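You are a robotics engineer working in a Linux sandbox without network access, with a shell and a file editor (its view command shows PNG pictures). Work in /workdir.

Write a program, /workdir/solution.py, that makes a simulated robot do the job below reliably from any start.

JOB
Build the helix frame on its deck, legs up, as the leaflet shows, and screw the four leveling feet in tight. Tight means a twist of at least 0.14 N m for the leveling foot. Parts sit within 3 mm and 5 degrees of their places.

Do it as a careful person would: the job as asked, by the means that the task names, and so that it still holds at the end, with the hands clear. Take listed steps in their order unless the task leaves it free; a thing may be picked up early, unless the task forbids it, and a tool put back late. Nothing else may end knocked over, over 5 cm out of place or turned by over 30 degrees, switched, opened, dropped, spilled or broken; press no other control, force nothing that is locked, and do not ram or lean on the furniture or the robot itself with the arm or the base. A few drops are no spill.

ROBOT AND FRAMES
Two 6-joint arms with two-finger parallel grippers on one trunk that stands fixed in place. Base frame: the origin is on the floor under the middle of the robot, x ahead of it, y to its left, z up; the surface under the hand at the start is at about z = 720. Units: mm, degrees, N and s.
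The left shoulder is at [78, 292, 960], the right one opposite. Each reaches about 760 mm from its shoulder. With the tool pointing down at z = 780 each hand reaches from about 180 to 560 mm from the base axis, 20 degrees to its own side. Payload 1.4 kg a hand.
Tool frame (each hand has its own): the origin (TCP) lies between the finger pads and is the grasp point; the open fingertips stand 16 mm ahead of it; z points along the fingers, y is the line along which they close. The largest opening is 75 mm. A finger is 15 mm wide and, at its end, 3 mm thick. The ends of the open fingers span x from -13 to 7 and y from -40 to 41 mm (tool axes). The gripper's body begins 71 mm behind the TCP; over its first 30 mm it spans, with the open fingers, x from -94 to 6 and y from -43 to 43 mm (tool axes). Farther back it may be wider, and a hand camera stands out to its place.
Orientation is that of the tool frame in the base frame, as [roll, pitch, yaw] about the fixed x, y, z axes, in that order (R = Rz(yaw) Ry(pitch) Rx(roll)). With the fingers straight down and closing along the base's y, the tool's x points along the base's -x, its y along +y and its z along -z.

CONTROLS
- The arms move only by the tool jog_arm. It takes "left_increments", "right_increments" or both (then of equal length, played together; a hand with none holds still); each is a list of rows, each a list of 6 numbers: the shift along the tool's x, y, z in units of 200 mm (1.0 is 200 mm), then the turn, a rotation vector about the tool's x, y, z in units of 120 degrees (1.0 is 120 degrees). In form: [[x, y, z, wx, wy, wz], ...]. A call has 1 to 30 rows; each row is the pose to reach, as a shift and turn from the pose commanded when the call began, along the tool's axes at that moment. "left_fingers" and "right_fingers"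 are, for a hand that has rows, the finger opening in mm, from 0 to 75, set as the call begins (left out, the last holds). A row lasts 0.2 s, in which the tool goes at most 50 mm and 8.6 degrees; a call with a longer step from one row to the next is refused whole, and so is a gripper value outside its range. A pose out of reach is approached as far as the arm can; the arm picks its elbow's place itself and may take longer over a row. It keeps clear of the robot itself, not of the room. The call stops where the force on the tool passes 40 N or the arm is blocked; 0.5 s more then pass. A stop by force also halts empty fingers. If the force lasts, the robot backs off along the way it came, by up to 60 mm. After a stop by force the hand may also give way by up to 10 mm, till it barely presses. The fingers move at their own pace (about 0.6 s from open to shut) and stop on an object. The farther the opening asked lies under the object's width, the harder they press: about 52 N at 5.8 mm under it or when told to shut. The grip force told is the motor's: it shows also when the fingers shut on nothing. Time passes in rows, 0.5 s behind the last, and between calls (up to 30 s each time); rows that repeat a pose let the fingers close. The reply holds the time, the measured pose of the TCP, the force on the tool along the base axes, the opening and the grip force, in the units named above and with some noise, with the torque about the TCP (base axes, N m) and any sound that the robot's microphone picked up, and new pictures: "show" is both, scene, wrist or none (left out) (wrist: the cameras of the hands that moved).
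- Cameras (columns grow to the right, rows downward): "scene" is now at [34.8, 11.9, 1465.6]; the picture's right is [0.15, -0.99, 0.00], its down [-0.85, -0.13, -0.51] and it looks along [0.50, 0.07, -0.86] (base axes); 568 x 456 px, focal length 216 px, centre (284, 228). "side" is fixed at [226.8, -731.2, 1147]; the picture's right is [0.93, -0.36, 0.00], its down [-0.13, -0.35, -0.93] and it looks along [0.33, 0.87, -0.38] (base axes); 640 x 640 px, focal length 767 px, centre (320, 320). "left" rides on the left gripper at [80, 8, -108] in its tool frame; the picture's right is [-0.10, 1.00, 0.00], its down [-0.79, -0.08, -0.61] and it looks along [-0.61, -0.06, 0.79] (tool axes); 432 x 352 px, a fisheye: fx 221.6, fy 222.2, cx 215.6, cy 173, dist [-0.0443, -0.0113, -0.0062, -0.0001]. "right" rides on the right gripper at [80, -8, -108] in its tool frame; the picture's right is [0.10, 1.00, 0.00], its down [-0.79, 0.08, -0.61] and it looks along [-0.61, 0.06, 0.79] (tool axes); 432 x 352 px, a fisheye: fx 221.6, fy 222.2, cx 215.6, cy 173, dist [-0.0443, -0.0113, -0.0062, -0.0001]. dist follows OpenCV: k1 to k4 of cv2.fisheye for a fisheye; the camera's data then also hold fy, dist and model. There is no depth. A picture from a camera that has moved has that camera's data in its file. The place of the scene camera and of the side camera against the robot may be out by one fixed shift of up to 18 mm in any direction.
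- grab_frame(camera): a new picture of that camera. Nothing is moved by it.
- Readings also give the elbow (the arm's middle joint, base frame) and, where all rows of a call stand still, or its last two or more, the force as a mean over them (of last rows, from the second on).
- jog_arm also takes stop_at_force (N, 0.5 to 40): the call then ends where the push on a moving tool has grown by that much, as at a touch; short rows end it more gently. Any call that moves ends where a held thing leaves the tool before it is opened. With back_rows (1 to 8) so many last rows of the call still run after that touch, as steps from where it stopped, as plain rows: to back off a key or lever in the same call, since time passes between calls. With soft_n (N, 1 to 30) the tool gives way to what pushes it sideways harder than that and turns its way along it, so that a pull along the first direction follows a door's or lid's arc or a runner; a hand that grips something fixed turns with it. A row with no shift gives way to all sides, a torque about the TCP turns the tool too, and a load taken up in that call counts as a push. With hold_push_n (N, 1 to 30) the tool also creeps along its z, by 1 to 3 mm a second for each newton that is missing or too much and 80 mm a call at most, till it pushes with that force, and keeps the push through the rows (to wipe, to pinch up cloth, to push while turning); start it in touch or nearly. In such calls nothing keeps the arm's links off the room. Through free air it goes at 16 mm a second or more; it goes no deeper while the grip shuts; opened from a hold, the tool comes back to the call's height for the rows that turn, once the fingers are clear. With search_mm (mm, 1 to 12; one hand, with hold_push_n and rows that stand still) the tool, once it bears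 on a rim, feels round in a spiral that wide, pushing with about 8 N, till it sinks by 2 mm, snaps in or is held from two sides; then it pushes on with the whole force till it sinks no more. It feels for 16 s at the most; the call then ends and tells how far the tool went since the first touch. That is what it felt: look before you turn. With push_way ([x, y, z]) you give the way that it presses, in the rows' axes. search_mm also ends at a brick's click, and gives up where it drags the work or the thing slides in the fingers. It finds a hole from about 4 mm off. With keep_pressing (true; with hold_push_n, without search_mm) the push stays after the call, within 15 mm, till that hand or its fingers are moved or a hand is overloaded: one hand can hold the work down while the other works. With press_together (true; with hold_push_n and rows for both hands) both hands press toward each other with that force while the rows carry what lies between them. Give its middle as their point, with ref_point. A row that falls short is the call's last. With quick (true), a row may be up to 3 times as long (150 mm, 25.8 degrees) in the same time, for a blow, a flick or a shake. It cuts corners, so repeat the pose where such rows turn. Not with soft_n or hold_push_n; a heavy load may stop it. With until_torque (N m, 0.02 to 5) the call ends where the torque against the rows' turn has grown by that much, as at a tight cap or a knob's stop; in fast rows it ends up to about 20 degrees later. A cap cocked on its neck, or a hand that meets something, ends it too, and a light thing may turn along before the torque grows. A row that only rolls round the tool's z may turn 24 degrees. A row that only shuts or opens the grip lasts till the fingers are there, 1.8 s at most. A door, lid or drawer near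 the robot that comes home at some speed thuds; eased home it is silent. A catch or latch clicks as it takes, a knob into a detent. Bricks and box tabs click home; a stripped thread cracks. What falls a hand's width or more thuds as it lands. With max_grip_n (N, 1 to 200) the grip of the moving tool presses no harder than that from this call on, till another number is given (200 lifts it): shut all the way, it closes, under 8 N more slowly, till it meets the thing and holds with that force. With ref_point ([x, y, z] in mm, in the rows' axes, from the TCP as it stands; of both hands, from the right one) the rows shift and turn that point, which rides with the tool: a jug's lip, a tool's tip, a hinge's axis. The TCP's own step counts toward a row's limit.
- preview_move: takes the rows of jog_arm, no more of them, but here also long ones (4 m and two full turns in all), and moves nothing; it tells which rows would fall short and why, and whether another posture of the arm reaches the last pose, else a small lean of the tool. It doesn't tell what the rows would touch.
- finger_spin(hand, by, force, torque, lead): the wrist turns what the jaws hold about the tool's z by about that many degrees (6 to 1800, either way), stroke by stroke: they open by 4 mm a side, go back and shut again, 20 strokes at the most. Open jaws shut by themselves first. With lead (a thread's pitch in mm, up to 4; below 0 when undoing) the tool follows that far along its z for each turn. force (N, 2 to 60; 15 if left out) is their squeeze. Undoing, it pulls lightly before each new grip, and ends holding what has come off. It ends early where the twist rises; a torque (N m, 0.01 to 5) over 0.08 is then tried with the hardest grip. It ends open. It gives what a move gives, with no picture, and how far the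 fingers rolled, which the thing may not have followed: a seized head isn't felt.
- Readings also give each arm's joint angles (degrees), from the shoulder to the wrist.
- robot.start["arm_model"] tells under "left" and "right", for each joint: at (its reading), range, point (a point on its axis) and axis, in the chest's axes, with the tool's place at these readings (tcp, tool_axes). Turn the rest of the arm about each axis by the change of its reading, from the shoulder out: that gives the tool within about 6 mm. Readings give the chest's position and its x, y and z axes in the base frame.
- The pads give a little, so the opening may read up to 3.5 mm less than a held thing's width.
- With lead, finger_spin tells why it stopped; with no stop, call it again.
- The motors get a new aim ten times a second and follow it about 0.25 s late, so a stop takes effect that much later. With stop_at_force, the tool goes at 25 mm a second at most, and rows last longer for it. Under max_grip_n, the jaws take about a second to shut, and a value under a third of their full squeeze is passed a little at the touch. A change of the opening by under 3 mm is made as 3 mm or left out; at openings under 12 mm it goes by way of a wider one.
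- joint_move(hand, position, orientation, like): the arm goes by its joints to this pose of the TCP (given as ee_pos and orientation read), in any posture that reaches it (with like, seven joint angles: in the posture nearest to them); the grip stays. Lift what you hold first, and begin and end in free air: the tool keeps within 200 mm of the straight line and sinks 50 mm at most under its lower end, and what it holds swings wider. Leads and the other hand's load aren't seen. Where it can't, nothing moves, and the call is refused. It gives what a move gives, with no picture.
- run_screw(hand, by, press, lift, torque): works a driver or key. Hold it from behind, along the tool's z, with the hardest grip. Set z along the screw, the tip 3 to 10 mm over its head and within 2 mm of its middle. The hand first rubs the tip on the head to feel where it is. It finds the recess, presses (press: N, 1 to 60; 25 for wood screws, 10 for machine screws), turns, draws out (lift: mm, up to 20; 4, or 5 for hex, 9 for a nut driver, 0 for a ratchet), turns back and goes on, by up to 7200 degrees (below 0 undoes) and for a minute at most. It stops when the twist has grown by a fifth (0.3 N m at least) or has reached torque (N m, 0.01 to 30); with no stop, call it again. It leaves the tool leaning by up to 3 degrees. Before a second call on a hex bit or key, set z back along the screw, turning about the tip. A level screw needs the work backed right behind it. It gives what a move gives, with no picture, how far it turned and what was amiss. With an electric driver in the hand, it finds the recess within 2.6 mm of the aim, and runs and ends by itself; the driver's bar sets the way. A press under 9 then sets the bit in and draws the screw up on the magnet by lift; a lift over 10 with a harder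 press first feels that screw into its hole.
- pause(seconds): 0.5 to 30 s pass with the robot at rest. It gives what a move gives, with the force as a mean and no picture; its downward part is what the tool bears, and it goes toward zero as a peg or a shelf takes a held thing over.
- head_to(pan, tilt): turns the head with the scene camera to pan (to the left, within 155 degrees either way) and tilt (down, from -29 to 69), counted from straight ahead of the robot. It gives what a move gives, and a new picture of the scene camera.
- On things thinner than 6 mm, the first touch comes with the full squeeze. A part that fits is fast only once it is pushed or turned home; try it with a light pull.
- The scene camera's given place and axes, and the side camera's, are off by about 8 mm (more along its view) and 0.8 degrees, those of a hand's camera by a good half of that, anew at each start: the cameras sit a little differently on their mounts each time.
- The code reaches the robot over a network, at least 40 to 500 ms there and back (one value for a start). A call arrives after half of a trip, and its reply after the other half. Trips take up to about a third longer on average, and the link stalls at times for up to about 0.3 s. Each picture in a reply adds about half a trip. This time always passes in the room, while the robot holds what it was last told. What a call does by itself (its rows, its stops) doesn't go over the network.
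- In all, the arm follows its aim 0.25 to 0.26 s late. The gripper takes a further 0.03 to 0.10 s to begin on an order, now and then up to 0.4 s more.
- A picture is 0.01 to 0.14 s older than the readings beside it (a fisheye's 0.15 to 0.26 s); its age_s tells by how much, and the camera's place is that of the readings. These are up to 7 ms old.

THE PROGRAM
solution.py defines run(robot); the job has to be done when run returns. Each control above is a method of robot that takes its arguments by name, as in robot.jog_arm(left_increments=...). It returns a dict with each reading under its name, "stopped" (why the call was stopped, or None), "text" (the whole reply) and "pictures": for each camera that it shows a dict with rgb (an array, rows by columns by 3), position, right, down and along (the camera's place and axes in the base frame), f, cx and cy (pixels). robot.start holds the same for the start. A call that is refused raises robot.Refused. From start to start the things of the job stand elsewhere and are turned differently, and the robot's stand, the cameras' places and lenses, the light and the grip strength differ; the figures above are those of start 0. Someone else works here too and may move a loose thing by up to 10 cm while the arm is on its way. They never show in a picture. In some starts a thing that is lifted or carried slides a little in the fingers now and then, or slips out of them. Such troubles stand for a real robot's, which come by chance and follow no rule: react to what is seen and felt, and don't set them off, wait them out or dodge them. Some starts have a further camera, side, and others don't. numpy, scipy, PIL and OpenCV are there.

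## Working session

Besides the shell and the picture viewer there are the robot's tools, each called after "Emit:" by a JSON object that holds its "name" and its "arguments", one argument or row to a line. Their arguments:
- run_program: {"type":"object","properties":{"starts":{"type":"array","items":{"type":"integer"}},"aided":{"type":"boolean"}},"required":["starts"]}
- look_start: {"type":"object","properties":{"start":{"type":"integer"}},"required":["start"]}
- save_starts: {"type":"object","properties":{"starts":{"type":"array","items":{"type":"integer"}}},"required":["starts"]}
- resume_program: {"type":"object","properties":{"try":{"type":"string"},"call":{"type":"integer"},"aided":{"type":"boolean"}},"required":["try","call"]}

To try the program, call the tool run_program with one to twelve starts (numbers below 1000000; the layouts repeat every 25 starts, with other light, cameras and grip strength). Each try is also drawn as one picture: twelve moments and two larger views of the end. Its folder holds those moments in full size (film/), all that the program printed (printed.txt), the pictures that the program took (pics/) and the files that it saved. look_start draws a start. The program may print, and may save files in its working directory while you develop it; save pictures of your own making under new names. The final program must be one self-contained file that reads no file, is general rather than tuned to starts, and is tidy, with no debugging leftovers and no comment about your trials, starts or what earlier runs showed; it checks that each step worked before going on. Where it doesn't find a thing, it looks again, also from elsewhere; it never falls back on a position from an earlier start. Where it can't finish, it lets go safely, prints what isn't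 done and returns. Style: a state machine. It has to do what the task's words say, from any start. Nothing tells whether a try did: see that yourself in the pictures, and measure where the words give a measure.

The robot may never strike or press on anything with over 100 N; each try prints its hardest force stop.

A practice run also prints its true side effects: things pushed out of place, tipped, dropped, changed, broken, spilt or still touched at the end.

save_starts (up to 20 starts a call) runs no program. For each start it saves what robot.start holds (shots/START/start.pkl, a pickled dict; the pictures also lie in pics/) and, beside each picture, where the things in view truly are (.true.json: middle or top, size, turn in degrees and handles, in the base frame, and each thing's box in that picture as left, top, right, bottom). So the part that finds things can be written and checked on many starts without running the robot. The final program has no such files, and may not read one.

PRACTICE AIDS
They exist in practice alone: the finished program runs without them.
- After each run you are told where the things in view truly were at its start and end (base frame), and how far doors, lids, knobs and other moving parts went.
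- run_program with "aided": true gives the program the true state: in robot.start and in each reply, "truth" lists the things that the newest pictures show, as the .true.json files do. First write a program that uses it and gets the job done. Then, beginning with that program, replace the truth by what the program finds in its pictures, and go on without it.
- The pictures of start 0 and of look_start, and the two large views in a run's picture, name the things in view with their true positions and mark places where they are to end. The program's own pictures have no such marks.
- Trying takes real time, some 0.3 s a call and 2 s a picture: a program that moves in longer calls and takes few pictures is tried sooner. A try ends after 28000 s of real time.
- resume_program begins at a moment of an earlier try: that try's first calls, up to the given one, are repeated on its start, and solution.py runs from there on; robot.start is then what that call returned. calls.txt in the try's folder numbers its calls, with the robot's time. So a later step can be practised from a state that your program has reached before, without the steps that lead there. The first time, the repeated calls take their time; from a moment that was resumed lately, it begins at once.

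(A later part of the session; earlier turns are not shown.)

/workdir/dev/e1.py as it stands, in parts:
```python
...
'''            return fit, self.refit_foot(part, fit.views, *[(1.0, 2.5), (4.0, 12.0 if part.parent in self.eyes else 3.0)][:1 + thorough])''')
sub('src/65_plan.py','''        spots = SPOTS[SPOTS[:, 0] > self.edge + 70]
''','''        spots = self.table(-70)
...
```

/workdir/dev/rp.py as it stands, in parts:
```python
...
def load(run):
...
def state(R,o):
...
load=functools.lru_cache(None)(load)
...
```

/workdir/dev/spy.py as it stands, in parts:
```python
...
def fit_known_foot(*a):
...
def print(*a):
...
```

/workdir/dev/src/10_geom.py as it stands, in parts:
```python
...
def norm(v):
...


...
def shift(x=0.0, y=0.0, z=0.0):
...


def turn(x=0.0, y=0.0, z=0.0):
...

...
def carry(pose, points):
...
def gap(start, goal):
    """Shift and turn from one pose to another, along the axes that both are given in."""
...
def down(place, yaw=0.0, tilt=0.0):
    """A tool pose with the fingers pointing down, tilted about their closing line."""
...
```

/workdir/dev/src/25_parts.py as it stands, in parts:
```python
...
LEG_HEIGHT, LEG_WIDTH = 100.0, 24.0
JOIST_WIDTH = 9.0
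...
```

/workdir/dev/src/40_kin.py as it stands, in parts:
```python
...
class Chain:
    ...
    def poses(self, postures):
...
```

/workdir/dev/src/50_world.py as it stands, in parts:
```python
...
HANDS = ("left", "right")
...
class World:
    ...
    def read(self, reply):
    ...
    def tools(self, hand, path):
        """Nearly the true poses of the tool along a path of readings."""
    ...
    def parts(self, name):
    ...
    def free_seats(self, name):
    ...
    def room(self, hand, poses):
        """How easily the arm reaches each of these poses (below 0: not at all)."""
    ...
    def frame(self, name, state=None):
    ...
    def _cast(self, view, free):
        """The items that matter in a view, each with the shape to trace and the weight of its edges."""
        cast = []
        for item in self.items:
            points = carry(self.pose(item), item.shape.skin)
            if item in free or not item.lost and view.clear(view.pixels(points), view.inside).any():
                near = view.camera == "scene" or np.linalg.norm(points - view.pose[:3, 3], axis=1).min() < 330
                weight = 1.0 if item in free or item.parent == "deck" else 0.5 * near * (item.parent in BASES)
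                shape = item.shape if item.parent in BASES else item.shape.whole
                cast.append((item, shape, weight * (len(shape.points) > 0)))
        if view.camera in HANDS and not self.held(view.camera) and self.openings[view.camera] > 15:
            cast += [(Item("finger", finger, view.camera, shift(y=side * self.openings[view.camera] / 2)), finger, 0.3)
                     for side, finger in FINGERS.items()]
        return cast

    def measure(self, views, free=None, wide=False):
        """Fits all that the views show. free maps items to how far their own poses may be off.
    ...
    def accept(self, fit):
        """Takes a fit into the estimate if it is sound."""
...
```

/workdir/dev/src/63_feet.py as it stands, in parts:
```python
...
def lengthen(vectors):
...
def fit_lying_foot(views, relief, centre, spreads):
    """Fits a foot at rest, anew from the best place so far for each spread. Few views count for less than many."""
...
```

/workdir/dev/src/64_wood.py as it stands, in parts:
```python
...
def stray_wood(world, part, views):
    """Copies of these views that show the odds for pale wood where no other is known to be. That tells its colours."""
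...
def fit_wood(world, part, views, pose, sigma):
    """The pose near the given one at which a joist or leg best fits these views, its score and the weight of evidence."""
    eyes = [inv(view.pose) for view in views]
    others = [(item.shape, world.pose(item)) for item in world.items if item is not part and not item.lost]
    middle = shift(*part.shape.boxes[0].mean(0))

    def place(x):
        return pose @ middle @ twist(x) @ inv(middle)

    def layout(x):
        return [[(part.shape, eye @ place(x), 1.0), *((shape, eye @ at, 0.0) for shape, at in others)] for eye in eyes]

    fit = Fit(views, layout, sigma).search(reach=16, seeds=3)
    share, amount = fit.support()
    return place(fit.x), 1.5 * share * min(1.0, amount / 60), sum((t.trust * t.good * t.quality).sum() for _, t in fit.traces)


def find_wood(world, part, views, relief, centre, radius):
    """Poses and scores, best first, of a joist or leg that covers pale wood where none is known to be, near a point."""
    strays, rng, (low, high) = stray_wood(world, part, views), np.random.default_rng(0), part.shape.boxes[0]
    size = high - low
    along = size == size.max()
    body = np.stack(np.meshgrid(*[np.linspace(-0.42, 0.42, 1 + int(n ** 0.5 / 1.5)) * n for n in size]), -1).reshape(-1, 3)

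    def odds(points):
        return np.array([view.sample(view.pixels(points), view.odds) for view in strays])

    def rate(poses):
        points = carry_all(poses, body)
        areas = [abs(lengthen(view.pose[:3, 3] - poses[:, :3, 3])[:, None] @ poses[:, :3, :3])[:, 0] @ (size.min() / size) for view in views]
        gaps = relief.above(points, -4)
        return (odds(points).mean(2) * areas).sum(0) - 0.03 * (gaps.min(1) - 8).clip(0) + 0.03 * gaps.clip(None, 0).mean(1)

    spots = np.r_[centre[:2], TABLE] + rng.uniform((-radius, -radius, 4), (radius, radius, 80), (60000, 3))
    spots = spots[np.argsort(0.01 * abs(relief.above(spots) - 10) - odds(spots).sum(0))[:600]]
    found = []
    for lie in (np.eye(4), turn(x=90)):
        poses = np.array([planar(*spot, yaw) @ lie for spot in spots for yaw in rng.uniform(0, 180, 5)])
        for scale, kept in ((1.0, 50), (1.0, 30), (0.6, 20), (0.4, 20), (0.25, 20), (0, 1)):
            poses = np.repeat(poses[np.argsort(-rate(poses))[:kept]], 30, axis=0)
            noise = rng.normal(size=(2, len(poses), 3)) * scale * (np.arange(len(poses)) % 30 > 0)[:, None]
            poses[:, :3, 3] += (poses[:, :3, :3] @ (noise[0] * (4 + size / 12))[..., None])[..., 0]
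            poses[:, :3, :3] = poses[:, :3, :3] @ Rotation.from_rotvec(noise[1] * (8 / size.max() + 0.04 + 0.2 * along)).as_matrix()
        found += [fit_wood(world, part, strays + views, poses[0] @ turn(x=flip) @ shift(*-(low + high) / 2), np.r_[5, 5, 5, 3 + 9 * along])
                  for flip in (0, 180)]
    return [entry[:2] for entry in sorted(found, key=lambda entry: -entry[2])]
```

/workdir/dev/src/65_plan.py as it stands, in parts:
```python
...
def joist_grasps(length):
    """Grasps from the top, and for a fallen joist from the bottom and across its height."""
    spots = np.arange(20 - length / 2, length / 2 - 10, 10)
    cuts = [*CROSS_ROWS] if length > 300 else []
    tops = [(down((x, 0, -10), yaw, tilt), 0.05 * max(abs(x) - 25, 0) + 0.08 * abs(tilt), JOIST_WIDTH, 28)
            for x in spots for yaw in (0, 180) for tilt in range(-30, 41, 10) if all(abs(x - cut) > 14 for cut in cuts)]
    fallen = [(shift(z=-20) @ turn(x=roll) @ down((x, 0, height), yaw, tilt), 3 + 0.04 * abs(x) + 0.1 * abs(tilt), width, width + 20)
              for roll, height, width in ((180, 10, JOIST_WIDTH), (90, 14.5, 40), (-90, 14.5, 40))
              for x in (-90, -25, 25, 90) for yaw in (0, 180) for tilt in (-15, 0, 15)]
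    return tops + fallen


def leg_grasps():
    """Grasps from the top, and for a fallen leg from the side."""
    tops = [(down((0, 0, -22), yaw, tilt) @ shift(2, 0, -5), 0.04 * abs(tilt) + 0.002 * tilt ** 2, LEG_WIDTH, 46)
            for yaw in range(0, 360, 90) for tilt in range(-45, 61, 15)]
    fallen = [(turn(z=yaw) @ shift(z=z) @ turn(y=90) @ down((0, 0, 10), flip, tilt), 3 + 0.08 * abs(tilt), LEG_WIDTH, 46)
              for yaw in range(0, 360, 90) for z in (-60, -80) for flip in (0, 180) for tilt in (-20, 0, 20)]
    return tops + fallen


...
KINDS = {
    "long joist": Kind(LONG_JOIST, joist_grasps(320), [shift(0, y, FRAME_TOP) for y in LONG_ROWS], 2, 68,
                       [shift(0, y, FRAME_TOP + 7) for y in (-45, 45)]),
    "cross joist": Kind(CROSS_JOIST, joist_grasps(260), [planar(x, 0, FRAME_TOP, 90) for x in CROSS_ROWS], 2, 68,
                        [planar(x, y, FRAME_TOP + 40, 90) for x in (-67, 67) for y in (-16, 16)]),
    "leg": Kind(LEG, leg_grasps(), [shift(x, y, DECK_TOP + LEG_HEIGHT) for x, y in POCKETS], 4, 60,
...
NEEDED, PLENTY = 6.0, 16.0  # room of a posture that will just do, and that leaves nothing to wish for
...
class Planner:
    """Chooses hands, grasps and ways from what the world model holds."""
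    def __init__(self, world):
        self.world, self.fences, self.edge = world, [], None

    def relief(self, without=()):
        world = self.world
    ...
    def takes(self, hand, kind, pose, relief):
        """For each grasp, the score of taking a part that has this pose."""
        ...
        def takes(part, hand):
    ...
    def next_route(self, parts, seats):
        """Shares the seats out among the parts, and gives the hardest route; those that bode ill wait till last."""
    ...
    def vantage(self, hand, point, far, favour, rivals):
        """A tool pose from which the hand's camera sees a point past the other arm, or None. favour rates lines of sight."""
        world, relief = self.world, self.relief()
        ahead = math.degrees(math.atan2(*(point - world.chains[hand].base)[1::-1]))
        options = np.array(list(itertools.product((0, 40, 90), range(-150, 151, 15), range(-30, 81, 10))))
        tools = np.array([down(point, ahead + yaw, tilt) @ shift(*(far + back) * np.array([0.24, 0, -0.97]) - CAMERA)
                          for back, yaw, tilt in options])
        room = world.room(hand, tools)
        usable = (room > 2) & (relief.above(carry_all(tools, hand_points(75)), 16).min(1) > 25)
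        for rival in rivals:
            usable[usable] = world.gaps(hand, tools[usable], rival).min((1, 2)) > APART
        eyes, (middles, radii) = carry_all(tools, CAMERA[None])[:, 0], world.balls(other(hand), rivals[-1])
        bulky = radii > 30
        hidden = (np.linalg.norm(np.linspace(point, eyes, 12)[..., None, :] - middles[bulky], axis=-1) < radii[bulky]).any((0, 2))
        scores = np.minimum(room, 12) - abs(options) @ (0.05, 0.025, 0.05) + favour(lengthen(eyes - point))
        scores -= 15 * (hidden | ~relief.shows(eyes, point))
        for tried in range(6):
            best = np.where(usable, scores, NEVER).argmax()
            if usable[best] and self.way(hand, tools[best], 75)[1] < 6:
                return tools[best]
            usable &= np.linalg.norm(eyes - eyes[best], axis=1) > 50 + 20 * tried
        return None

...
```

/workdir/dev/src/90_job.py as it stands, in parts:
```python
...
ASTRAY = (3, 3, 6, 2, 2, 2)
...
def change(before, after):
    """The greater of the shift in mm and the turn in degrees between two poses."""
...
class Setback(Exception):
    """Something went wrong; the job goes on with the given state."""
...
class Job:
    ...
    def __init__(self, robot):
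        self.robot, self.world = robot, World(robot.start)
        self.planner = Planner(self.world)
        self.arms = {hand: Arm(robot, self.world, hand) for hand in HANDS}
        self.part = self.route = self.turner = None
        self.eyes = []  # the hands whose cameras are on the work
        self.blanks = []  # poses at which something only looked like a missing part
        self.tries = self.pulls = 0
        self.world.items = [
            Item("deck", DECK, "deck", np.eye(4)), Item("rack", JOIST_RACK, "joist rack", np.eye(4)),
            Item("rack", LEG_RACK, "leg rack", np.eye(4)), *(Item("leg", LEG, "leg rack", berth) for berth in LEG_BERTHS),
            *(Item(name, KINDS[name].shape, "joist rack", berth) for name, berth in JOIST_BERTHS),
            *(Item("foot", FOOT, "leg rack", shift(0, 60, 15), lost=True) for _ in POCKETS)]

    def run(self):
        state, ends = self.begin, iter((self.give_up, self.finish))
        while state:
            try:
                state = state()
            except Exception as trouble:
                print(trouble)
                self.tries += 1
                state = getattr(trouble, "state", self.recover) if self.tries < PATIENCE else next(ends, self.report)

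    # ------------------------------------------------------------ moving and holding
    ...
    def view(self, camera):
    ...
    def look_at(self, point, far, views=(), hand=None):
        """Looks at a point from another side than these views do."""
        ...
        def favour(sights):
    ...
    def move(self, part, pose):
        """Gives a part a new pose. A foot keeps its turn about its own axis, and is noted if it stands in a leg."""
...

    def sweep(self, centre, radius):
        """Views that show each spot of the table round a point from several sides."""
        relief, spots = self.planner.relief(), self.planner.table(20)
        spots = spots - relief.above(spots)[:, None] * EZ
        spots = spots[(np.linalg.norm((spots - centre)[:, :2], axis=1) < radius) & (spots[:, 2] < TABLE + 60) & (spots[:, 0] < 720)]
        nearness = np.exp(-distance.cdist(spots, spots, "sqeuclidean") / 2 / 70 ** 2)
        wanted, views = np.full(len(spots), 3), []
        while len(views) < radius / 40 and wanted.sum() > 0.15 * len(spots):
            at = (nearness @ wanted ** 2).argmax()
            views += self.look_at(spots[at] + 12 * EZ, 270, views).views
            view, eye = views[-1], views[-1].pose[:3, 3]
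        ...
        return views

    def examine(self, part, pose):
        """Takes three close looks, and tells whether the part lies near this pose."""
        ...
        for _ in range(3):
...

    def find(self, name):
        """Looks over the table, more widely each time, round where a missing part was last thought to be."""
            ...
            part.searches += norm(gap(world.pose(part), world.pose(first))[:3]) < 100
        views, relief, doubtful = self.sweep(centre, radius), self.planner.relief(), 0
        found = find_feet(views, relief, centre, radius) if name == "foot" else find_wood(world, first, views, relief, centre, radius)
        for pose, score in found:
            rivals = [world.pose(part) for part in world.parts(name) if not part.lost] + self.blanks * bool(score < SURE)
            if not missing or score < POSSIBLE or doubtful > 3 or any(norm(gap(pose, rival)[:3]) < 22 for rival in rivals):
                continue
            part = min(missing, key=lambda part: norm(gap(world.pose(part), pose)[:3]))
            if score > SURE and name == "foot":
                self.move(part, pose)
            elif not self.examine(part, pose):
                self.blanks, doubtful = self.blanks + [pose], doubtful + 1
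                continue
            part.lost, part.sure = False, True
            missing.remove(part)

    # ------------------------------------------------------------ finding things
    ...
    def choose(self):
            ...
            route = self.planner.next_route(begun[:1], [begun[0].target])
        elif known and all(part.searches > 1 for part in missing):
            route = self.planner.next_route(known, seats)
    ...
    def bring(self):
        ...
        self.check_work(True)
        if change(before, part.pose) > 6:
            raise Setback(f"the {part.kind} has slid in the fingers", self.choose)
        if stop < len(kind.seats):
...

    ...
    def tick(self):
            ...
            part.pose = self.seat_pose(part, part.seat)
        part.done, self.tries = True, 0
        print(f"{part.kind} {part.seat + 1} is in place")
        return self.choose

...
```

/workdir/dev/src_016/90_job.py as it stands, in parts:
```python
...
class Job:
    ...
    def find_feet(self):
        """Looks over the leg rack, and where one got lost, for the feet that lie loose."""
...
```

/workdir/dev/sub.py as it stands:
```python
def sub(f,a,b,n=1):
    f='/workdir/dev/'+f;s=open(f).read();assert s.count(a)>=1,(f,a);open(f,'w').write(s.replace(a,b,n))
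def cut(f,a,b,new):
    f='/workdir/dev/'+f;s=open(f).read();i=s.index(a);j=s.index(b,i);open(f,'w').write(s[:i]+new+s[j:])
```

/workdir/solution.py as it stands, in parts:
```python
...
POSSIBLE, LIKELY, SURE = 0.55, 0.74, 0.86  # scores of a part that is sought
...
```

```bash
cd /workdir/dev; cat w1.py; for s in 16 17; do echo "--- $s"; grep -E "PRINT|  ! |DROP|EXC|examine|moved|fit_wood" ../runs/018_start$s/log.txt | grep -v "stops so far" | cut -c1-190 | head -40; done
```

```text
from rp import *
import time,devlib
R,O=load('016_start52')
O=[o for o in O if 28<o['n']<75 and o['views'][0][0]!='scene']
V=[]
for o in O[:3]+[O[7]]:
    W,v,_=state(R,o);W.accept(W.measure(v,None,True));V+=v[:1]
    if o is O[2]: W0=W
part=[i for i in W0.items if i.lost][0];part.shape=part.shape.whole;part.shape.signed[:]=False
ofw=devlib.fit_wood;fits=[]
def fw(*a):
    r=ofw(*a);print('  from',carry(a[3],(0,0,-23.5)),a[3][:3,2],'to',carry(r[0],(0,0,-23.5)),r[0][:3,2],'%.2f %.0f'%r[1:]);fits.append((r[2],fw.fit));return r
devlib.fit_wood=fw
P=Planner(W0);t=time.time()
find_wood(W0,part,V,P.relief(),np.array([400,150,800.]),190)
print(time.time()-t)
f=max(fits,key=lambda e:e[0])[1]
for v in f.views[:len(V)]: v.rgb=cv2.cvtColor((v.odds*127+128).astype(np.uint8),cv2.COLOR_GRAY2RGB)
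sheet([overlay(f,k,2)[:480] for k in (0,1,len(V),len(V)+1)],2)
--- 16
12   moved foot [-29.4 -51.5 9.8 -1.5 0.1 -0.0] T est-true [-0.8 1.1 -0.2] z739 tilt 0/1
12   moved foot [-22.4 20.9 9.8 0.2 0.1 0.0] T est-true [-0.4 0.7 -0.2] z739 tilt 0/0
12   moved foot [32.9 -54.6 6.4 93.8 -13.0 -0.0] T est-true [0.3 1.6 0.9] z741 tilt 94/95
15   examine foot False [474.0 -186.5 735.1]
43 PRINT long joist 1 is in place
61 PRINT long joist 2 is in place
69 PRINT the long joist has slid in the fingers
85 PRINT long joist 3 is in place
105 PRINT cross joist 1 is in place
126 PRINT cross joist 2 is in place
147 PRINT cross joist 3 is in place
154 DROP [449.8 96.0 892.6]
154 PRINT the leg has slipped out of the fingers
    fit_wood 1.00 347 [0.5 7.3 -7.4 -16.1 5.6 5.5] [-0.3 0.5 -0.8 -0.8 -0.5 -0.0 -0.4 0.7 0.6 482.0 110.1 788.2]
    fit_wood 1.17 278 [-0.4 -7.1 5.3 -15.9 5.6 5.7] [-0.3 0.5 -0.8 0.8 0.5 0.0 0.4 -0.7 -0.6 524.9 43.1 728.0]
    fit_wood 1.15 275 [-1.1 2.8 -0.6 9.0 -5.3 -2.5] [0.8 0.5 0.0 0.3 -0.5 0.8 0.4 -0.7 -0.6 524.6 42.5 728.3]
    fit_wood 0.99 342 [-2.9 -4.2 6.6 9.0 -5.3 -2.7] [0.9 0.5 0.0 -0.3 0.5 -0.8 -0.4 0.7 0.6 482.1 110.2 788.0]
    fit_wood 0.90 302 [3.6 12.3 -2.3 -16.4 12.2 4.5] [0.8 0.5 0.0 -0.3 0.5 -0.8 -0.4 0.7 0.6 482.1 109.7 788.3]
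    fit_wood 1.11 240 [-5.3 -2.2 4.9 -16.4 12.1 4.7] [0.8 0.5 0.0 0.3 -0.5 0.8 0.4 -0.7 -0.6 525.2 42.6 728.2]
    fit_wood 1.10 238 [-3.8 -1.6 -0.2 0.5 0.2 -1.0] [0.8 0.5 0.0 0.3 -0.5 0.8 0.4 -0.7 -0.6 525.0 42.3 728.3]
    fit_wood 0.89 299 [-2.3 -1.4 0.4 0.5 0.2 -1.2] [0.9 0.5 0.0 -0.3 0.5 -0.8 -0.4 0.7 0.6 482.2 109.8 788.2]
174   moved leg [32.0 13.3 -104.4 -27.1 -47.3 -50.9] T est-true [0.8 1.1 0.2] z758 tilt 53/53
174   examine leg True [482.0 110.1 788.2]
174 PRINT no leg can be taken
    fit_wood 1.14 187 [-0.2 0.4 1.0 -0.0 -0.1 -0.3] [1.0 -0.1 0.0 0.1 1.0 -0.0 -0.0 0.0 1.0 302.7 -351.6 827.0]
184   moved leg [-0.3 -0.1 1.0 -0.0 -0.1 -0.2] T est-true [1.2 0.8 1.0] z776 tilt 0/0
184   examine leg True [302.9 -352.0 826.0]
    fit_wood 0.44 110 [-4.8 7.0 1.5 -3.1 -6.5 -5.3] [0.5 0.8 -0.1 -0.6 0.3 -0.8 -0.6 0.5 0.6 492.2 114.9 786.6]
    fit_wood 0.75 99 [-4.3 -5.2 6.5 -16.9 4.2 13.9] [0.2 0.9 -0.4 0.8 0.1 0.6 0.6 -0.5 -0.6 548.1 63.0 718.5]
    fit_wood 0.65 54 [2.0 -6.6 -5.7 1.9 4.7 -0.1] [-0.8 0.5 -0.4 -0.3 0.3 0.9 0.6 0.8 -0.1 565.4 118.2 728.8]
    fit_wood 0.52 54 [2.5 -6.8 -3.5 2.1 5.1 -0.2] [-0.8 0.5 -0.4 0.3 -0.3 -0.9 -0.6 -0.8 0.1 507.6 37.0 738.0]
188   examine leg False [481.9 109.1 788.3]
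188 PRINT the leg is not where it was
    fit_wood 1.10 166 [-0.2 0.2 0.9 -0.3 0.2 -0.1] [1.0 -0.1 -0.0 0.1 1.0 -0.0 0.0 0.0 1.0 442.3 -364.9 826.9]
192   moved leg [0.0 0.0 0.9 -0.3 0.2 -0.1] T est-true [1.7 1.3 0.9] z776 tilt 0/0
192   examine leg True [442.5 -365.1 826.0]
    fit_wood 1.07 146 [0.0 0.1 0.7 -0.5 0.2 0.3] [1.0 -0.1 -0.0 0.1 1.0 -0.0 0.0 0.0 1.0 511.9 -371.8 826.7]
195   moved leg [0.2 0.4 0.7 -0.5 0.2 0.3] T est-true [1.8 1.3 0.7] z776 tilt 0/1
195   examine leg True [511.9 -371.9 826.0]
    fit_wood 0.85 361 [4.8 10.1 -5.2 -2.4 -10.4 -21.5] [-0.3 0.5 -0.8 -0.8 -0.5 -0.0 -0.4 0.7 0.6 481.8 110.0 788.6]
--- 17
12   moved foot [-14.0 -68.4 9.8 -0.1 -1.1 0.0] T est-true [2.5 -0.4 -0.2] z739 tilt 0/1
12   moved foot [-32.0 58.2 -8.2 -141.9 -109.9 0.0] T est-true [0.6 -0.9 -0.2] z733 tilt 180/179
12   moved foot [58.5 21.0 9.8 -0.7 -1.0 0.0] T est-true [1.4 -0.7 -0.2] z739 tilt 0/1
12   moved foot [-118.0 88.4 -8.2 132.3 -121.4 0.0] T est-true [1.4 -0.2 -0.2] z733 tilt 180/180
    fit_wood 0.90 162 [4.4 5.5 0.7 -0.4 -0.6 -0.1] [0.0 1.0 -0.0 -1.0 0.0 -0.0 -0.0 0.0 1.0 467.7 102.5 829.7]
43   moved leg [4.5 5.4 0.7 -0.4 -0.6 -0.0] T est-true [-0.9 0.5 0.7] z779 tilt 0/1
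43   examine leg True [463.3 97.1 829.0]
62 PRINT leg 3 is in place
70 DROP [566.0 -294.2 871.9]
70 PRINT the leg has slipped out of the fingers
    fit_wood 0.41 53 [3.1 -2.5 -10.4 16.8 0.2 15.8] [0.3 0.9 -0.2 -0.6 0.3 0.7 0.7 -0.0 0.7 636.8 -371.2 753.5]
    fit_wood 0.47 62 [2.9 -1.5 -10.1 18.4 0.4 17.1] [0.2 1.0 -0.2 0.6 -0.3 -0.7 -0.7 0.1 -0.7 565.6 -365.8 683.5]
    fit_wood 0.94 272 [1.5 1.0 -8.1 17.3 4.2 2.9] [0.2 1.0 -0.0 -0.0 0.0 1.0 1.0 -0.2 0.0 641.4 -371.1 738.9]
    fit_wood 0.53 274 [0.2 -2.0 4.2 17.3 4.2 2.9] [0.2 1.0 -0.0 0.0 -0.0 -1.0 -1.0 0.2 -0.0 542.6 -355.9 738.3]
    fit_wood 0.55 57 [-1.6 -1.7 -1.0 -17.2 0.3 -26.0] [0.1 1.0 0.1 -0.7 -0.0 0.7 0.7 -0.1 0.7 625.3 -366.8 768.8]
    fit_wood 0.55 58 [0.7 8.0 -2.5 -17.2 0.2 -26.0] [0.1 1.0 0.1 0.7 0.0 -0.7 -0.7 0.1 -0.7 557.8 -356.2 695.8]
    fit_wood 0.98 184 [-3.5 1.3 -5.6 -28.3 13.4 -2.0] [0.1 1.0 -0.0 -0.0 0.0 1.0 1.0 -0.1 0.0 641.6 -370.1 738.6]
    fit_wood 0.56 188 [-5.0 0.3 10.5 -28.2 13.5 -2.0] [0.1 1.0 -0.0 0.0 -0.0 -1.0 -1.0 0.1 -0.0 542.7 -355.7 738.0]
85   examine leg False [641.4 -371.1 738.9]
    fit_wood 0.43 73 [4.6 -3.3 -7.6 -7.4 1.9 -8.3] [-0.7 0.1 0.7 -0.1 -1.0 0.1 0.7 0.0 0.7 636.2 -366.7 755.7]
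    fit_wood 0.45 79 [2.8 -1.6 -5.6 -5.9 1.9 -7.0] [-0.7 0.1 0.7 0.1 1.0 -0.1 -0.7 -0.0 -0.7 564.7 -366.7 686.1]
    fit_wood 0.87 333 [-0.8 0.2 -5.0 -10.8 5.4 2.6] [0.1 1.0 -0.0 -0.0 0.0 1.0 1.0 -0.1 0.0 641.9 -370.5 738.9]
    fit_wood 0.52 340 [-2.0 -5.0 0.9 -10.8 5.4 2.6] [0.2 1.0 -0.0 0.0 -0.0 -1.0 -1.0 0.1 -0.0 543.0 -355.6 738.1]
    fit_wood 0.35 67 [-2.4 -5.3 -3.5 -17.6 1.9 -31.1] [0.0 1.0 0.1 -0.8 -0.1 0.6 0.6 -0.1 0.8 624.4 -365.7 770.2]
    fit_wood 0.43 52 [-2.1 5.2 -2.6 -17.4 1.0 -31.0] [0.0 1.0 0.1 0.8 0.1 -0.6 -0.6 0.1 -0.8 562.1 -357.4 693.1]
    fit_wood 0.97 180 [0.5 2.0 -6.5 -28.3 12.2 0.0] [0.1 1.0 -0.0 -0.0 0.0 1.0 1.0 -0.1 0.0 641.7 -370.1 738.5]
    fit_wood 0.56 186 [-1.1 -1.6 6.6 -28.3 12.2 0.0] [0.1 1.0 -0.0 0.0 -0.0 -1.0 -1.0 0.1 -0.0 542.8 -355.5 737.9]
95   examine leg False [641.9 -370.5 738.9]
114 PRINT leg 1 is in place
133 PRINT leg 2 is in place
    fit_wood 0.23 82 [10.2 0.4 -3.7 8.5 -9.2 16.1] [0.4 0.9 0.3 -0.8 0.1 0.6 0.5 -0.5 0.7 619.3 -381.5 770.6]
    fit_wood 0.29 74 [7.4 -3.7 -5.0 7.5 -8.3 14.6] [0.4 0.9 0.3 0.8 -0.1 -0.6 -0.5 0.5 -0.7 565.9 -335.4 699.2]
    fit_wood 0.87 339 [2.8 0.4 -4.4 7.0 5.2 6.9] [0.1 1.0 0.0 -0.0 -0.0 1.0 1.0 -0.1 0.0 642.2 -369.8 739.3]
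    fit_wood 0.49 346 [-0.2 -10.7 6.9 7.0 5.2 6.9] [0.1 1.0 0.0 0.0 0.0 -1.0 -1.0 0.1 -0.0 543.3 -354.9 738.8]
    fit_wood 0.19 50 [5.6 1.9 2.9 -3.2 1.6 -13.0] [-0.4 0.9 0.2 -0.9 -0.4 0.3 0.3 -0.1 0.9 606.0 -360.8 792.0]
    fit_wood 0.30 45 [-2.0 -5.7 -1.8 7.5 -0.5 18.6] [-0.8 0.5 0.3 0.5 0.9 -0.1 -0.3 0.1 -0.9 566.8 -364.6 692.5]
    fit_wood 1.02 187 [-4.3 -1.4 -7.5 36.5 7.1 2.7] [-0.0 0.0 1.0 -0.1 -1.0 0.0 1.0 -0.1 0.0 642.2 -370.3 738.7]
    fit_wood 0.55 188 [-6.4 1.3 13.5 36.5 7.1 2.7] [-0.0 0.0 1.0 0.1 1.0 -0.0 -1.0 0.1 -0.0 543.3 -356.2 737.7]
146   examine leg False [642.2 -369.8 739.3]
    fit_wood 0.17 57 [3.6 -1.7 -5.1 -2.8 3.6 -6.0] [-0.1 0.8 0.5 -0.8 -0.4 0.4 0.6 -0.4 0.7 597.9 -375.5 766.3]
```

```bash
cd /workdir/dev; sed -n 1,112p src/20_shape.py; grep -n "^LIKELY\|SURE =\|POSSIBLE" src/*.py | head
```

```text
# ---------------------------------------------------------------- shapes

ORANGE = (0.8, 0.0, -0.6)  # colour directions in which a top face stands out
LIGHT = (0.45, 0.8, 0.4)


def box(x, y, z):
    return [[min(x), min(y), min(z)], [max(x), max(y), max(z)]]


def corners(block):
    return np.array(list(itertools.product(*np.transpose(block))), float)


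def span(middle, size):
    return middle - size / 2, middle + size / 2


def within(points, boxes, margin=0.0):
    if not len(boxes):
        return np.zeros(len(points), bool)
    p = points[:, None]
    return ((p > boxes[:, 0] - margin) & (p < boxes[:, 1] + margin)).all(2).any(1)


class Shape:
    """A body made of boxes less holes, with points spread along its outer edges."""

    black = False

    def __init__(self, boxes, holes=(), step=4.0, tint=LIGHT, keep=None, extras=()):
        self.boxes = np.array(boxes, float).reshape(-1, 2, 3)
        self.blocks = np.array([corners(block) for block in [*boxes, *extras]])
        self.holes = np.array(holes, float).reshape(-1, 2, 3)
        found = [np.zeros((0, 12))]
        for low, high in [*self.boxes, *self.holes]:
            for axis in range(3):
                found += self._edges_along(low, high, axis, step)
        rows = np.unique(np.vstack(found).round(3), axis=0)
        if keep is not None:
            rows = rows[keep(rows[:, :3], rows[:, 3:6], rows[:, 6:9])]
        self.points, self.along, self.face, self.flank = (rows[:, i:i + 3] for i in (0, 3, 6, 9))
        self.tint = np.broadcast_to(tint(self.points) if callable(tint) else tint, self.points.shape)
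        self.signed, self.flat = self.face[:, 2] > 0.5, np.zeros(len(rows), bool)
        self.whole = self.astray = self
        self.skin = np.vstack([np.linspace(a, b, 2 + int(norm(b - a) / 15)) for block in self.blocks
                               for a, b in itertools.combinations(block, 2) if (a != b).sum() == 1])

    def add_ring(self, radius, tint):
        """Adds the rim of a round mark in the middle of the level z = 0."""
        angles = np.arange(0, 2 * math.pi, 1.6 / radius)
        outward = np.c_[np.cos(angles), np.sin(angles), 0 * angles]
        ring = dict(points=radius * outward, along=np.cross(EZ, outward), face=EZ, flank=outward, tint=tint)
        for name, rows in ring.items():
            setattr(self, name, np.vstack([getattr(self, name), np.broadcast_to(rows, outward.shape)]))
        self.signed, self.flat = np.r_[self.signed, angles >= 0], np.r_[self.flat, angles >= 0]

    def solid(self, points):
        return within(points, self.boxes) & ~within(points, self.holes)

    def _edges_along(self, low, high, axis, step):
        """Rows of point, direction and the normals of both faces; a top face comes first."""
        a, b = [i for i in (2, 1, 0) if i != axis]
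        eye = np.eye(3)
        length = high[axis] - low[axis]
        count = max(1, round(length / step))
        signs = list(itertools.product((1, -1), repeat=2))
        out = []
        for at_a, at_b in itertools.product((low[a], high[a]), (low[b], high[b])):
            p = np.zeros((count, 3))
            p[:, axis] = low[axis] + (np.arange(count) + 0.5) * length / count
            p[:, a], p[:, b] = at_a, at_b
            filled = np.array([self.solid(p + 0.05 * (i * eye[a] + j * eye[b])) for i, j in signs])
            for (i, j), here in zip(signs, filled):
                q = p[here & (filled.sum(0) == 1)]
                out.append(np.hstack([q, np.tile([*eye[axis], *(-i * eye[a]), *(-j * eye[b])], (len(q), 1))]))
        return out

    def hides(self, eye, points):
        """Which points lie behind this body as seen from eye, all in its own frame."""
        ray = points - eye
        reach = np.linalg.norm(ray, axis=1)
        ray = ray / reach[:, None]
        ray[abs(ray) < 1e-9] = 1e-9

        def crossing(boxes, grow):
            t0 = (boxes[:, 0] - grow - eye) / ray[:, None]
            t1 = (boxes[:, 1] + grow - eye) / ray[:, None]
            return np.minimum(t0, t1).max(2), np.maximum(t0, t1).min(2)

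        enter, leave = crossing(self.boxes, -0.1)
        leave = np.minimum(leave, reach[:, None] - 0.5)
        hit = (enter < leave) & (leave > 0)
        if len(self.holes):
            h_in, h_out = crossing(self.holes, 0.1)
            hit &= ~((h_in[:, None] <= enter[..., None]) & (h_out[:, None] >= leave[..., None])).any(2)
        return hit.any(1)


class Outline:
    """Edge points given one by one: each on the rim of a face, with the flank pointing off it."""

    def __init__(self, points, along, face, flank, tint, black=False):
        self.points = np.asarray(points, float)
        self.along, self.face, self.flank, self.tint = (
            np.broadcast_to(np.asarray(a, float), self.points.shape) for a in (along, face, flank, tint))
        self.signed, self.flat = np.ones(len(self.points), bool), np.zeros(len(self.points), bool)
        self.black = black

    @staticmethod
    def hides(eye, points):
        return np.zeros(len(points), bool)
src/63_feet.py:6:POSSIBLE, LIKELY, SURE = 0.55, 0.75, 0.9  # scores of a part that is sought
src/90_job.py:288:            if not missing or score < POSSIBLE or doubtful > 3 or any(norm(gap(pose, rival)[:3]) < 22 for rival in rivals):
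```

```bash
cd /workdir/dev; python3 - <<'E'
from sub import *
sub('src/20_shape.py','''        self.whole = self.astray = self
''','''        self.whole = self.astray = self
        self.middle = self.boxes[0].mean(0)
        self.overturn = shift(*2 * self.middle) @ turn(x=180)
''')
sub('src/64_wood.py','''    middle = shift(*part.shape.boxes[0].mean(0))
''','''    middle = shift(*part.shape.middle)
''')
cut('src/64_wood.py','def find_wood(','    along = size','''def find_wood(world, part, views, relief, centre, radius, hints=()):
    """Poses and scores, best first, of a joist or leg that covers pale wood where none is known to be, near a point."""
    strays, rng, size = stray_wood(world, part, views), np.random.default_rng(0), np.ptp(part.shape.boxes[0], axis=0)
''')
s=open('src/64_wood.py').read()
s=s.replace('    found = []\n','    starts = list(hints)\n')
s=s[:s.index('        found += [fit_wood')]+'''        starts.append(poses[0] @ shift(*-part.shape.middle))
    found = [fit_wood(world, part, strays + views, start @ flip, np.r_[5, 5, 5, 3 + 9 * along])
             for start in starts for flip in (np.eye(4), part.shape.overturn)]
    return [entry[:2] for entry in sorted(found, key=lambda entry: -entry[2] * entry[1] ** 0.5)]
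'''
open('src/64_wood.py','w').write(s)
cut('src/90_job.py','    def examine(self','    def find(self','''    def examine(self, part, pose, earlier=()):
        """Takes three close looks, and tells whether the part lies near this pose."""
        views, middle, relief = [], carry(pose, part.shape.middle), self.planner.relief([part])
        for _ in range(3):
            views += self.look_at(middle, 170 if part.kind == "foot" else 240, views).views
        if part.kind == "foot":
            pose, score = fit_lying_foot(views, relief, middle, (10, 5, 2.5)) if part.astray else fit_known_foot(views, pose, 3.0, 8.0)
        elif part.astray:
            pose, score = find_wood(self.world, part, [*views, *earlier], relief, middle, 40, [pose])[0]
        else:
            pose, score, _ = fit_wood(self.world, part, views, pose, ASTRAY)
        if score > LIKELY:
            self.move(part, pose)
        return score > LIKELY

''')
cut('src/90_job.py','        views, relief, doubtful = self.sweep','            part.lost, part.sure = False, True','''        views, relief, doubtful = self.sweep(centre, radius), self.planner.relief(), 0
        found = find_feet(views, relief, centre, radius) if name == "foot" else find_wood(world, first, views, relief, centre, radius)
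        seen = [carry(world.pose(part), part.shape.middle) for part in world.parts(name) if not part.lost]
        for pose, score in found:
            spot = carry(pose, first.shape.middle)
            if not missing or score < POSSIBLE or doubtful > 3 or any(norm(spot - rival) < 22 for rival in seen + self.blanks * bool(score < LIKELY)):
                continue
            part = min(missing, key=lambda part: norm(gap(world.pose(part), pose)[:3]))
            seen.append(spot)
            if score > SURE and name == "foot":
                self.move(part, pose)
            elif not self.examine(part, pose, views):
                self.blanks, doubtful = self.blanks + [spot], doubtful + 1
                continue
''')
sub('src/90_job.py','# poses at which something only','# spots at which something only')
sub('src/90_job.py','elif known and all(part.searches > 1 for part in missing):','elif known and all(part.searches > (1 if name == "foot" else 3) for part in missing):')
sub('src/50_world.py','if item in free or not item.lost and view.clear','if item in free or item.kind == "deck" or not item.lost and view.clear')
cut('src/65_plan.py','    fallen = [(shift(z=-20)','    return tops + fallen','''    fallen = [(shift(z=-20) @ turn(x=roll) @ down((x, 0, height), yaw, tilt), 3 + 0.04 * abs(x) + 0.1 * abs(tilt), width, width + 18)
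              for roll, height, width in ((180, 10, JOIST_WIDTH), (90, 14.5, 40), (-90, 14.5, 40))
              for x in (-118, -90, -25, 25, 90, 118) for yaw in (0, 180) for tilt in range(-30, 31, 15)]
''')
cut('src/65_plan.py','    fallen = [(turn(z=yaw) @ shift(z=z)','    return tops + fallen','''    fallen = [(turn(z=yaw) @ shift(z=z) @ turn(y=90) @ down((0, 0, height), flip, tilt), cost + 0.08 * abs(tilt), LEG_WIDTH, opening)
              for yaw in range(0, 360, 90) for z in (-15, -38, -62, -85) for flip in (0, 180) for tilt in range(-45, 46, 15)
              for height, opening, cost in ((10, 46, 3), (16, 36, 7))]
''')
E
cat > w2.py <<'E'
from rp import *
import time
for run,n,Rz in (('018_start16',176,[[-0.3,0.5,-0.8,482.0],[-0.8,-0.5,-0.0,110.1],[-0.4,0.7,0.6,788.2]]),('018_start17',None,None)):
    R,O=load(run)
    for o in O:
        if o['n']>(n or 150) and any(a and not it[4] and it[0]=='leg' for a,it in zip(o['astray'],o['items'])): break
    W,V,F=state(R,o);P=Planner(W);P.edge=o['edge']
    part=[i for i in W.items if i.astray and i.kind=='leg'][0];print(run,o['n'],W.pose(part),W.frame('deck')[:3,3])
    for i in W.items: i.done=i.seat is not None and i is not part
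    kind=KINDS['leg'];t=time.time()
    for h in HANDS:
        s=P.takes(h,kind,W.pose(part),P.relief([part]));tools=W.pose(part)@kind.grasps
        print(h,(s>-500).sum(),s.max(),(W.room(h,tools)>NEEDED).sum(),W.room(h,tools).max(),tools[s.argmax()][:3,2:].T)
    for seat in W.free_seats('leg'):
        r=P.next_route([part],[seat]);print(seat,r and (r.score,r.hand,r.stop,r.passed,r.grasp))
    print(time.time()-t)
E
python3 w2.py
```

```text
018_start16 177 [[  0.85  -0.31  -0.43 481.68]
 [  0.53   0.52   0.67 109.48]
 [  0.02  -0.8    0.6  788.27]
 [  0.     0.     0.     1.  ]] [353.9  -14.83 720.  ]
left 4 5.4 68 51.13183578052974 [[  0.09  -0.11  -0.99]
 [493.04  91.09 792.03]]
right 0 -1000.0 26 33.18631637335679 [[  0.43  -0.67  -0.6 ]
 [487.3   96.98 778.01]]
0 (np.float64(-10.493724416910876), 'left', 6, False, np.int64(381))
1 (np.float64(-9.18100119212048), 'left', 1, True, np.int64(381))
2 (np.float64(5.508), 'left', 2, False, np.int64(381))
3 (np.float64(5.508), 'left', 3, False, np.int64(381))
0.7221601009368896
018_start17 162 [[   0.14   -0.      0.99  643.95]
 [   0.99    0.02   -0.14 -370.91]
 [  -0.02    1.      0.01  738.18]
 [   0.      0.      0.      1.  ]] [371.53 -18.18 720.  ]
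left 0 -1000.0 0 -35.58940015344251 [[  -0.99    0.14   -0.01]
 [ 626.84 -370.48  738.12]]
right 3 10.6 31 69.31193532194735 [[   0.5    -0.09   -0.86]
 [ 629.08 -368.62  748.1 ]]
3 (np.float64(-7.248), 'right', 3, True, np.int64(197))
0.3743288516998291
```

```bash
cd /workdir/dev; python3 - <<'E'
from sub import *
sub('src/65_plan.py','''        self.world, self.fences, self.edge = world, [], None
''','''        self.world, self.fences, self.edge = world, [], None
        self.whim = np.zeros(3)  # a liking for lines of sight, which changes with each setback
''')
sub('src/65_plan.py','''        scores = np.minimum(room, 12) - abs(options) @ (0.05, 0.025, 0.05) + favour(lengthen(eyes - point))
''','''        sights = lengthen(eyes - point)
        scores = np.minimum(room, 12) - abs(options) @ (0.05, 0.025, 0.05) + favour(sights) + sights @ self.whim
''')
sub('src/90_job.py','''        state, ends = self.begin, iter((self.give_up, self.finish))
''','''        state, ends, rng = self.begin, iter((self.give_up, self.finish)), np.random.default_rng(0)
''')
sub('src/90_job.py','''                self.tries += 1
                state = getattr''','''                self.tries += 1
                self.planner.whim = rng.normal(size=3) * min(self.tries - 1, 5)
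                state = getattr''')
sub('src/90_job.py','''        part.done, self.tries = True, 0
''','''        part.done, self.tries, self.planner.whim = True, 0, np.zeros(3)
''')
sub('src/90_job.py','''    def sweep(self, centre''','''    def check_way_up(self):
        """Turns the held part over in the model if it fits the pictures clearly better so."""
        part, views, merits = self.part, [self.view(hand) for hand in self.eyes], []
        poses = part.pose, part.pose @ part.shape.overturn
        for part.pose in poses:
            fit = self.world.measure(views, {part: np.full(6, 0.5)})
            merits.append(fit.share[part] * fit.amount[part])
        part.pose = poses[int(merits[1] > 1.05 * merits[0] + 3)]

    def sweep(self, centre''')
sub('src/90_job.py','''        if change(before, part.pose) > 6:
            raise Setback(f"the {part.kind} has slid in the fingers", self.choose)''','''        if part.searches and part.kind != "foot":
            self.check_way_up()
        if change(before, part.pose) > 6:
            raise Setback(f"the {part.kind} lies otherwise in the fingers than thought", self.choose)''')
E
cat > w3.py <<'E'
# flip merits on held wood in past runs
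from rp import *
for run in ('018_start0','018_start2','018_start4','018_start14'):
    R,O=load(run);seen=set()
    for o in O:
        if len(o['views'])==2 and not o['wide'] and o['free'] and o['n'] not in seen:
            W,V,F=state(R,o);part=list(F)[0]
            if part.parent not in HANDS or part.kind=='foot': continue
            seen.add(o['n']);part.shape=KINDS[part.kind].shape
            if len(seen)%2: continue
            W.accept(W.measure(V,F));m=[]
            for part.pose in (part.pose,part.pose@part.shape.overturn):
                f=W.measure(V,{part:np.full(6,.5)});m.append((round(f.share[part],2),round(f.share[part]*f.amount[part])))
            print(run,o['n'],part.kind,m)
E
python3 w3.py 2>&1 | sed 's/np.float64//g'
```

```text
018_start0 57 long joist [((0.87), 125), ((0.61), 57)]
018_start0 66 long joist [((0.59), 78), ((0.54), 41)]
018_start2 23 long joist [((0.8), 109), ((0.56), 48)]
018_start2 42 long joist [((0.8), 111), ((0.51), 40)]
018_start2 50 long joist [((0.65), 108), ((0.46), 36)]
018_start2 64 long joist [((0.52), 80), ((0.4), 33)]
018_start2 84 cross joist [((0.75), 98), ((0.58), 53)]
018_start2 94 cross joist [((0.68), 98), ((0.7), 61)]
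018_start2 145 cross joist [((0.71), 56), ((0.71), 46)]
018_start2 155 cross joist [((0.84), 150), ((0.7), 73)]
018_start4 51 leg [((0.77), 63), ((0.8), 43)]
018_start4 68 leg [((0.77), 48), ((0.73), 39)]
018_start4 76 leg [((0.91), 46), ((0.92), 39)]
018_start4 93 leg [((0.68), 49), ((0.74), 36)]
018_start4 110 leg [((0.87), 44), ((0.86), 39)]
018_start4 117 leg [((0.62), 20), ((0.58), 18)]
018_start14 29 long joist [((0.89), 136), ((0.7), 77)]
018_start14 39 long joist [((0.59), 92), ((0.48), 38)]
018_start14 54 long joist [((0.73), 90), ((0.62), 45)]
018_start14 71 long joist [((0.51), 40), ((0.53), 30)]
018_start14 77 long joist [((0.61), 63), ((0.45), 24)]
018_start14 96 cross joist [((0.81), 164), ((0.74), 90)]
018_start14 104 cross joist [((0.75), 111), ((0.77), 73)]
018_start14 151 cross joist [((0.11), 1), ((0.64), 14)]
018_start14 163 cross joist [((0.63), 61), ((0.81), 89)]
018_start14 172 cross joist [((0.78), 137), ((0.87), 116)]
018_start14 184 cross joist [((0.77), 134), ((0.82), 102)]
018_start14 192 cross joist [((0.59), 53), ((0.83), 90)]
018_start14 200 cross joist [((0.74), 122), ((0.84), 105)]
018_start14 212 cross joist [((0.75), 121), ((0.83), 97)]
018_start14 220 cross joist [((0.56), 48), ((0.78), 77)]
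018_start14 229 cross joist [((0.71), 107), ((0.76), 80)]
018_start14 241 cross joist [((0.68), 86), ((0.79), 79)]
018_start14 249 cross joist [((0.62), 53), ((0.86), 85)]
018_start14 258 cross joist [((0.81), 116), ((0.9), 100)]
018_start14 270 cross joist [((0.68), 80), ((0.77), 70)]
018_start14 278 cross joist [((0.69), 60), ((0.91), 91)]
018_start14 289 cross joist [((0.71), 79), ((0.85), 80)]
018_start14 301 cross joist [((0.7), 79), ((0.86), 82)]
018_start14 323 cross joist [((0.64), 20), ((0.61), 11)]
018_start14 333 cross joist [((0.82), 103), ((0.69), 62)]
018_start14 341 cross joist [((0.62), 68), ((0.66), 39)]
```

```bash
cd /workdir/dev; (python3 mock.py 0 1 2 3 4 5 6 7 8 9 10 11 12 > /tmp/m1.txt 2>&1 &  python3 mock.py 13 14 15 16 17 18 19 20 21 22 23 24 > /tmp/m2.txt 2>&1; wait); cat /tmp/m1.txt /tmp/m2.txt | cut -c1-400
```

```text
0 t=1364 calls=634 pics=343 cpu=17 lL16 lL16 lL16 cL14 cL14 cL15 gL7 gR13 gR15 gR16 fL12 fR14 fR16 fR16 {} [('choose', 7), ('bring', 3), ('spin', 2)] []
1 t=1500 calls=699 pics=372 cpu=20 lL6 lL14 lL16 cLr3 cR12 cL13 cL14 gR13 gR15 gR10 gR16 fRp1H fRp4H fR14 fR15! {} [('choose', 8), ('bring', 3), ('hand_over', 2)] []
2 t=1336 calls=626 pics=333 cpu=16 lR14 lL16 lL16 cL5 cL15 cL16! gR13 gR16 gR16 gR16 fR9 fR16 fR16! fR16 {} [('choose', 6), ('bring', 3), ('spin', 2)] []
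3 t=1428 calls=665 pics=360 cpu=16 lR10 lL14 lL15 cLr6 cR15 cL13 cL15 gR8 gR13 gR16 gR16 fR10 fR12 fR16 fR16 {} [('choose', 5), ('bring', 3), ('take', 2)] []
4 t=1452 calls=660 pics=354 cpu=22 lL13 lL14 lL16 cLr6 cR16 cL15 cL16 gR13 gR16 gR16 gR16! fRp4H fRp4H fR11 fR16 {} [('choose', 8), ('bring', 3), ('hand_over', 3)] []
5 t=1429 calls=655 pics=352 cpu=20 lL16 lL16 lL16 cL14 cL15 cL15 gRr7 gL16 gR13 gR15 gR16 fRp4H! fR10 fR15 fR16 {} [('choose', 7), ('bring', 3), ('take', 2)] []
6 t=1330 calls=617 pics=331 cpu=17 lL16 lL16 lL16! cL12 cL16 cL16 gR10 gR16 gR16 gR16 fR14 fR16 fR16 fR16! {} [('choose', 6), ('bring', 3), ('spin', 2)] []
7 t=1402 calls=653 pics=358 cpu=19 lL15 lL16 lL16 cLr6 cR16 cL15 cL15 gR13 gR16 gR16 gR16 fR14 fR14 fR16! fRd-19L fR14 {} [('choose', 7), ('bring', 3), ('take', 2)] []
8 t=1444 calls=654 pics=348 cpu=22 lL14! lR15 lL16 cLr6 cR16 cL14 cL16 gR15 gR16 gR16 gR16 fRp4H fRp4H! fR13 fR16 {} [('choose', 9), ('bring', 3), ('hand_over', 3)] []
9 t=1407 calls=656 pics=345 cpu=18 lR14 lL15 lL16 cL12 cL14 cL15! gR13 gR16 gR16 gR16 fRp2H fR16 fR16! fR16 {} [('choose', 6), ('bring', 3), ('spin', 2)] []
10 t=1428 calls=667 pics=359 cpu=20 lR14 lL14 lL16 cL12 cL14 cL14! gR13 gR16 gR16 gR16 fRp4H fR14 fR14 fRd-19L fR14 {} [('choose', 7), ('bring', 3), ('take', 2)] []
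11 t=1374 calls=632 pics=340 cpu=16 lL14 lL14! lL16 cLr6 cR16 cL14 cL16 gR15 gR16 gR16 gR16 fR14 fR14! fR16 fR16 {} [('choose', 5), ('bring', 3), ('take', 2)] []
12 t=1348 calls=624 pics=337 cpu=15 lL16 lL16 lL16 cL10 cL15 cL15 gR10 gR13 gR16 gR16 fR14 fR16! fR16 fR16 {} [('choose', 4), ('bring', 3), ('take', 2)] []
13 t=1410 calls=660 pics=355 cpu=18 lL12 lL16 lL16 cL10 cL13 cL15 gR10 gR16 gR16 gR16 fRp4H fR12 fR14 fR16 {} [('choose', 6), ('bring', 3), ('take', 2)] []
14 t=1354 calls=623 pics=337 cpu=17 lL15 lL16 lL16 cL11 cL16 cL16 gR10 gR15! gR16 gR16 fR7 fR15 fR16 fR16 {} [('choose', 7), ('bring', 3), ('take', 2)] []
15 t=1438 calls=682 pics=366 cpu=16 lL14 lL16 lL16 cLr3 cR12 cL14 cL15 gR8 gR13 gR16 gR16 fR5 fR11 fR16 fR16! {} [('choose', 5), ('bring', 3), ('spin', 2)] []
16 t=1359 calls=621 pics=329 cpu=18 lL16 lL16 lL16! cL12 cL16 cL16 gR10 gR15! gR16 gR16 fRp3H fR12 fR14 fR16! {} [('choose', 6), ('bring', 2), ('spin', 2)] []
17 t=1480 calls=668 pics=360 cpu=22 lL15 lL16 lL16 cLr6 cR16 cL15 cL15 gR10 gR13 gR16 gR16 fRp4H fRp4H fR14 fR14 {} [('choose', 8), ('bring', 3), ('hand_over', 3)] []
18 t=1351 calls=624 pics=337 cpu=17 lL16 lL16 lL16 cL14 cL16 cL16 gR10 gR15! gR16 gR16 fR14 fL14 fR14 fR16 {} [('choose', 7), ('bring', 3), ('take', 2)] []
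19 t=1422 calls=654 pics=358 cpu=19 lL14 lL15 lL16 cLr6 cR16 cL15 cL16 gR13 gR15 gR16 gR16 fR10 fR16 fR16! fRd-19L fR16 {} [('choose', 8), ('bring', 3), ('take', 2)] []
20 t=1456 calls=681 pics=365 cpu=17 lLr-4 lR6 lL14 lL16 cLr6 cR15 cL13 cL14 gR13 gR15 gR10 gR16 fR12 fR13 fR15! fR16! {} [('choose', 5), ('bring', 3), ('take', 2)] []
21 t=1419 calls=666 pics=360 cpu=18 lR15 lL15 lL16 cLr4 cR14 cL14 cL14 gR13 gR16 gR16 gR16 fRp2H fR16 fR16 fR16 {} [('choose', 6), ('bring', 3), ('take', 2)] []
22 t=1472 calls=663 pics=351 cpu=21 lR14 lL15 lL16! cLr6 cR16 cLr6 cR16 cL15 gR13 gR15 gR16 gR16 fRp2H! fRp4H fR12! fR16 {} [('choose', 8), ('bring', 3), ('hand_over', 2)] []
23 t=1392 calls=636 pics=341 cpu=20 lL12 lL16 lL16 cL15 cL16 cL16 gR9 gR13! gR16 gR16 fRp4H fR13 fR14 fR14 {} [('choose', 8), ('bring', 3), ('take', 2)] []
24 t=1430 calls=652 pics=355 cpu=17 lL12 lL14 lL16! cLr6 cR16 cLr6 cR16 cL16 gR13 gR15 gR16 gR16 fR14 fR16 fR16 fR16 {} [('choose', 5), ('bring', 3), ('take', 2)] []
```

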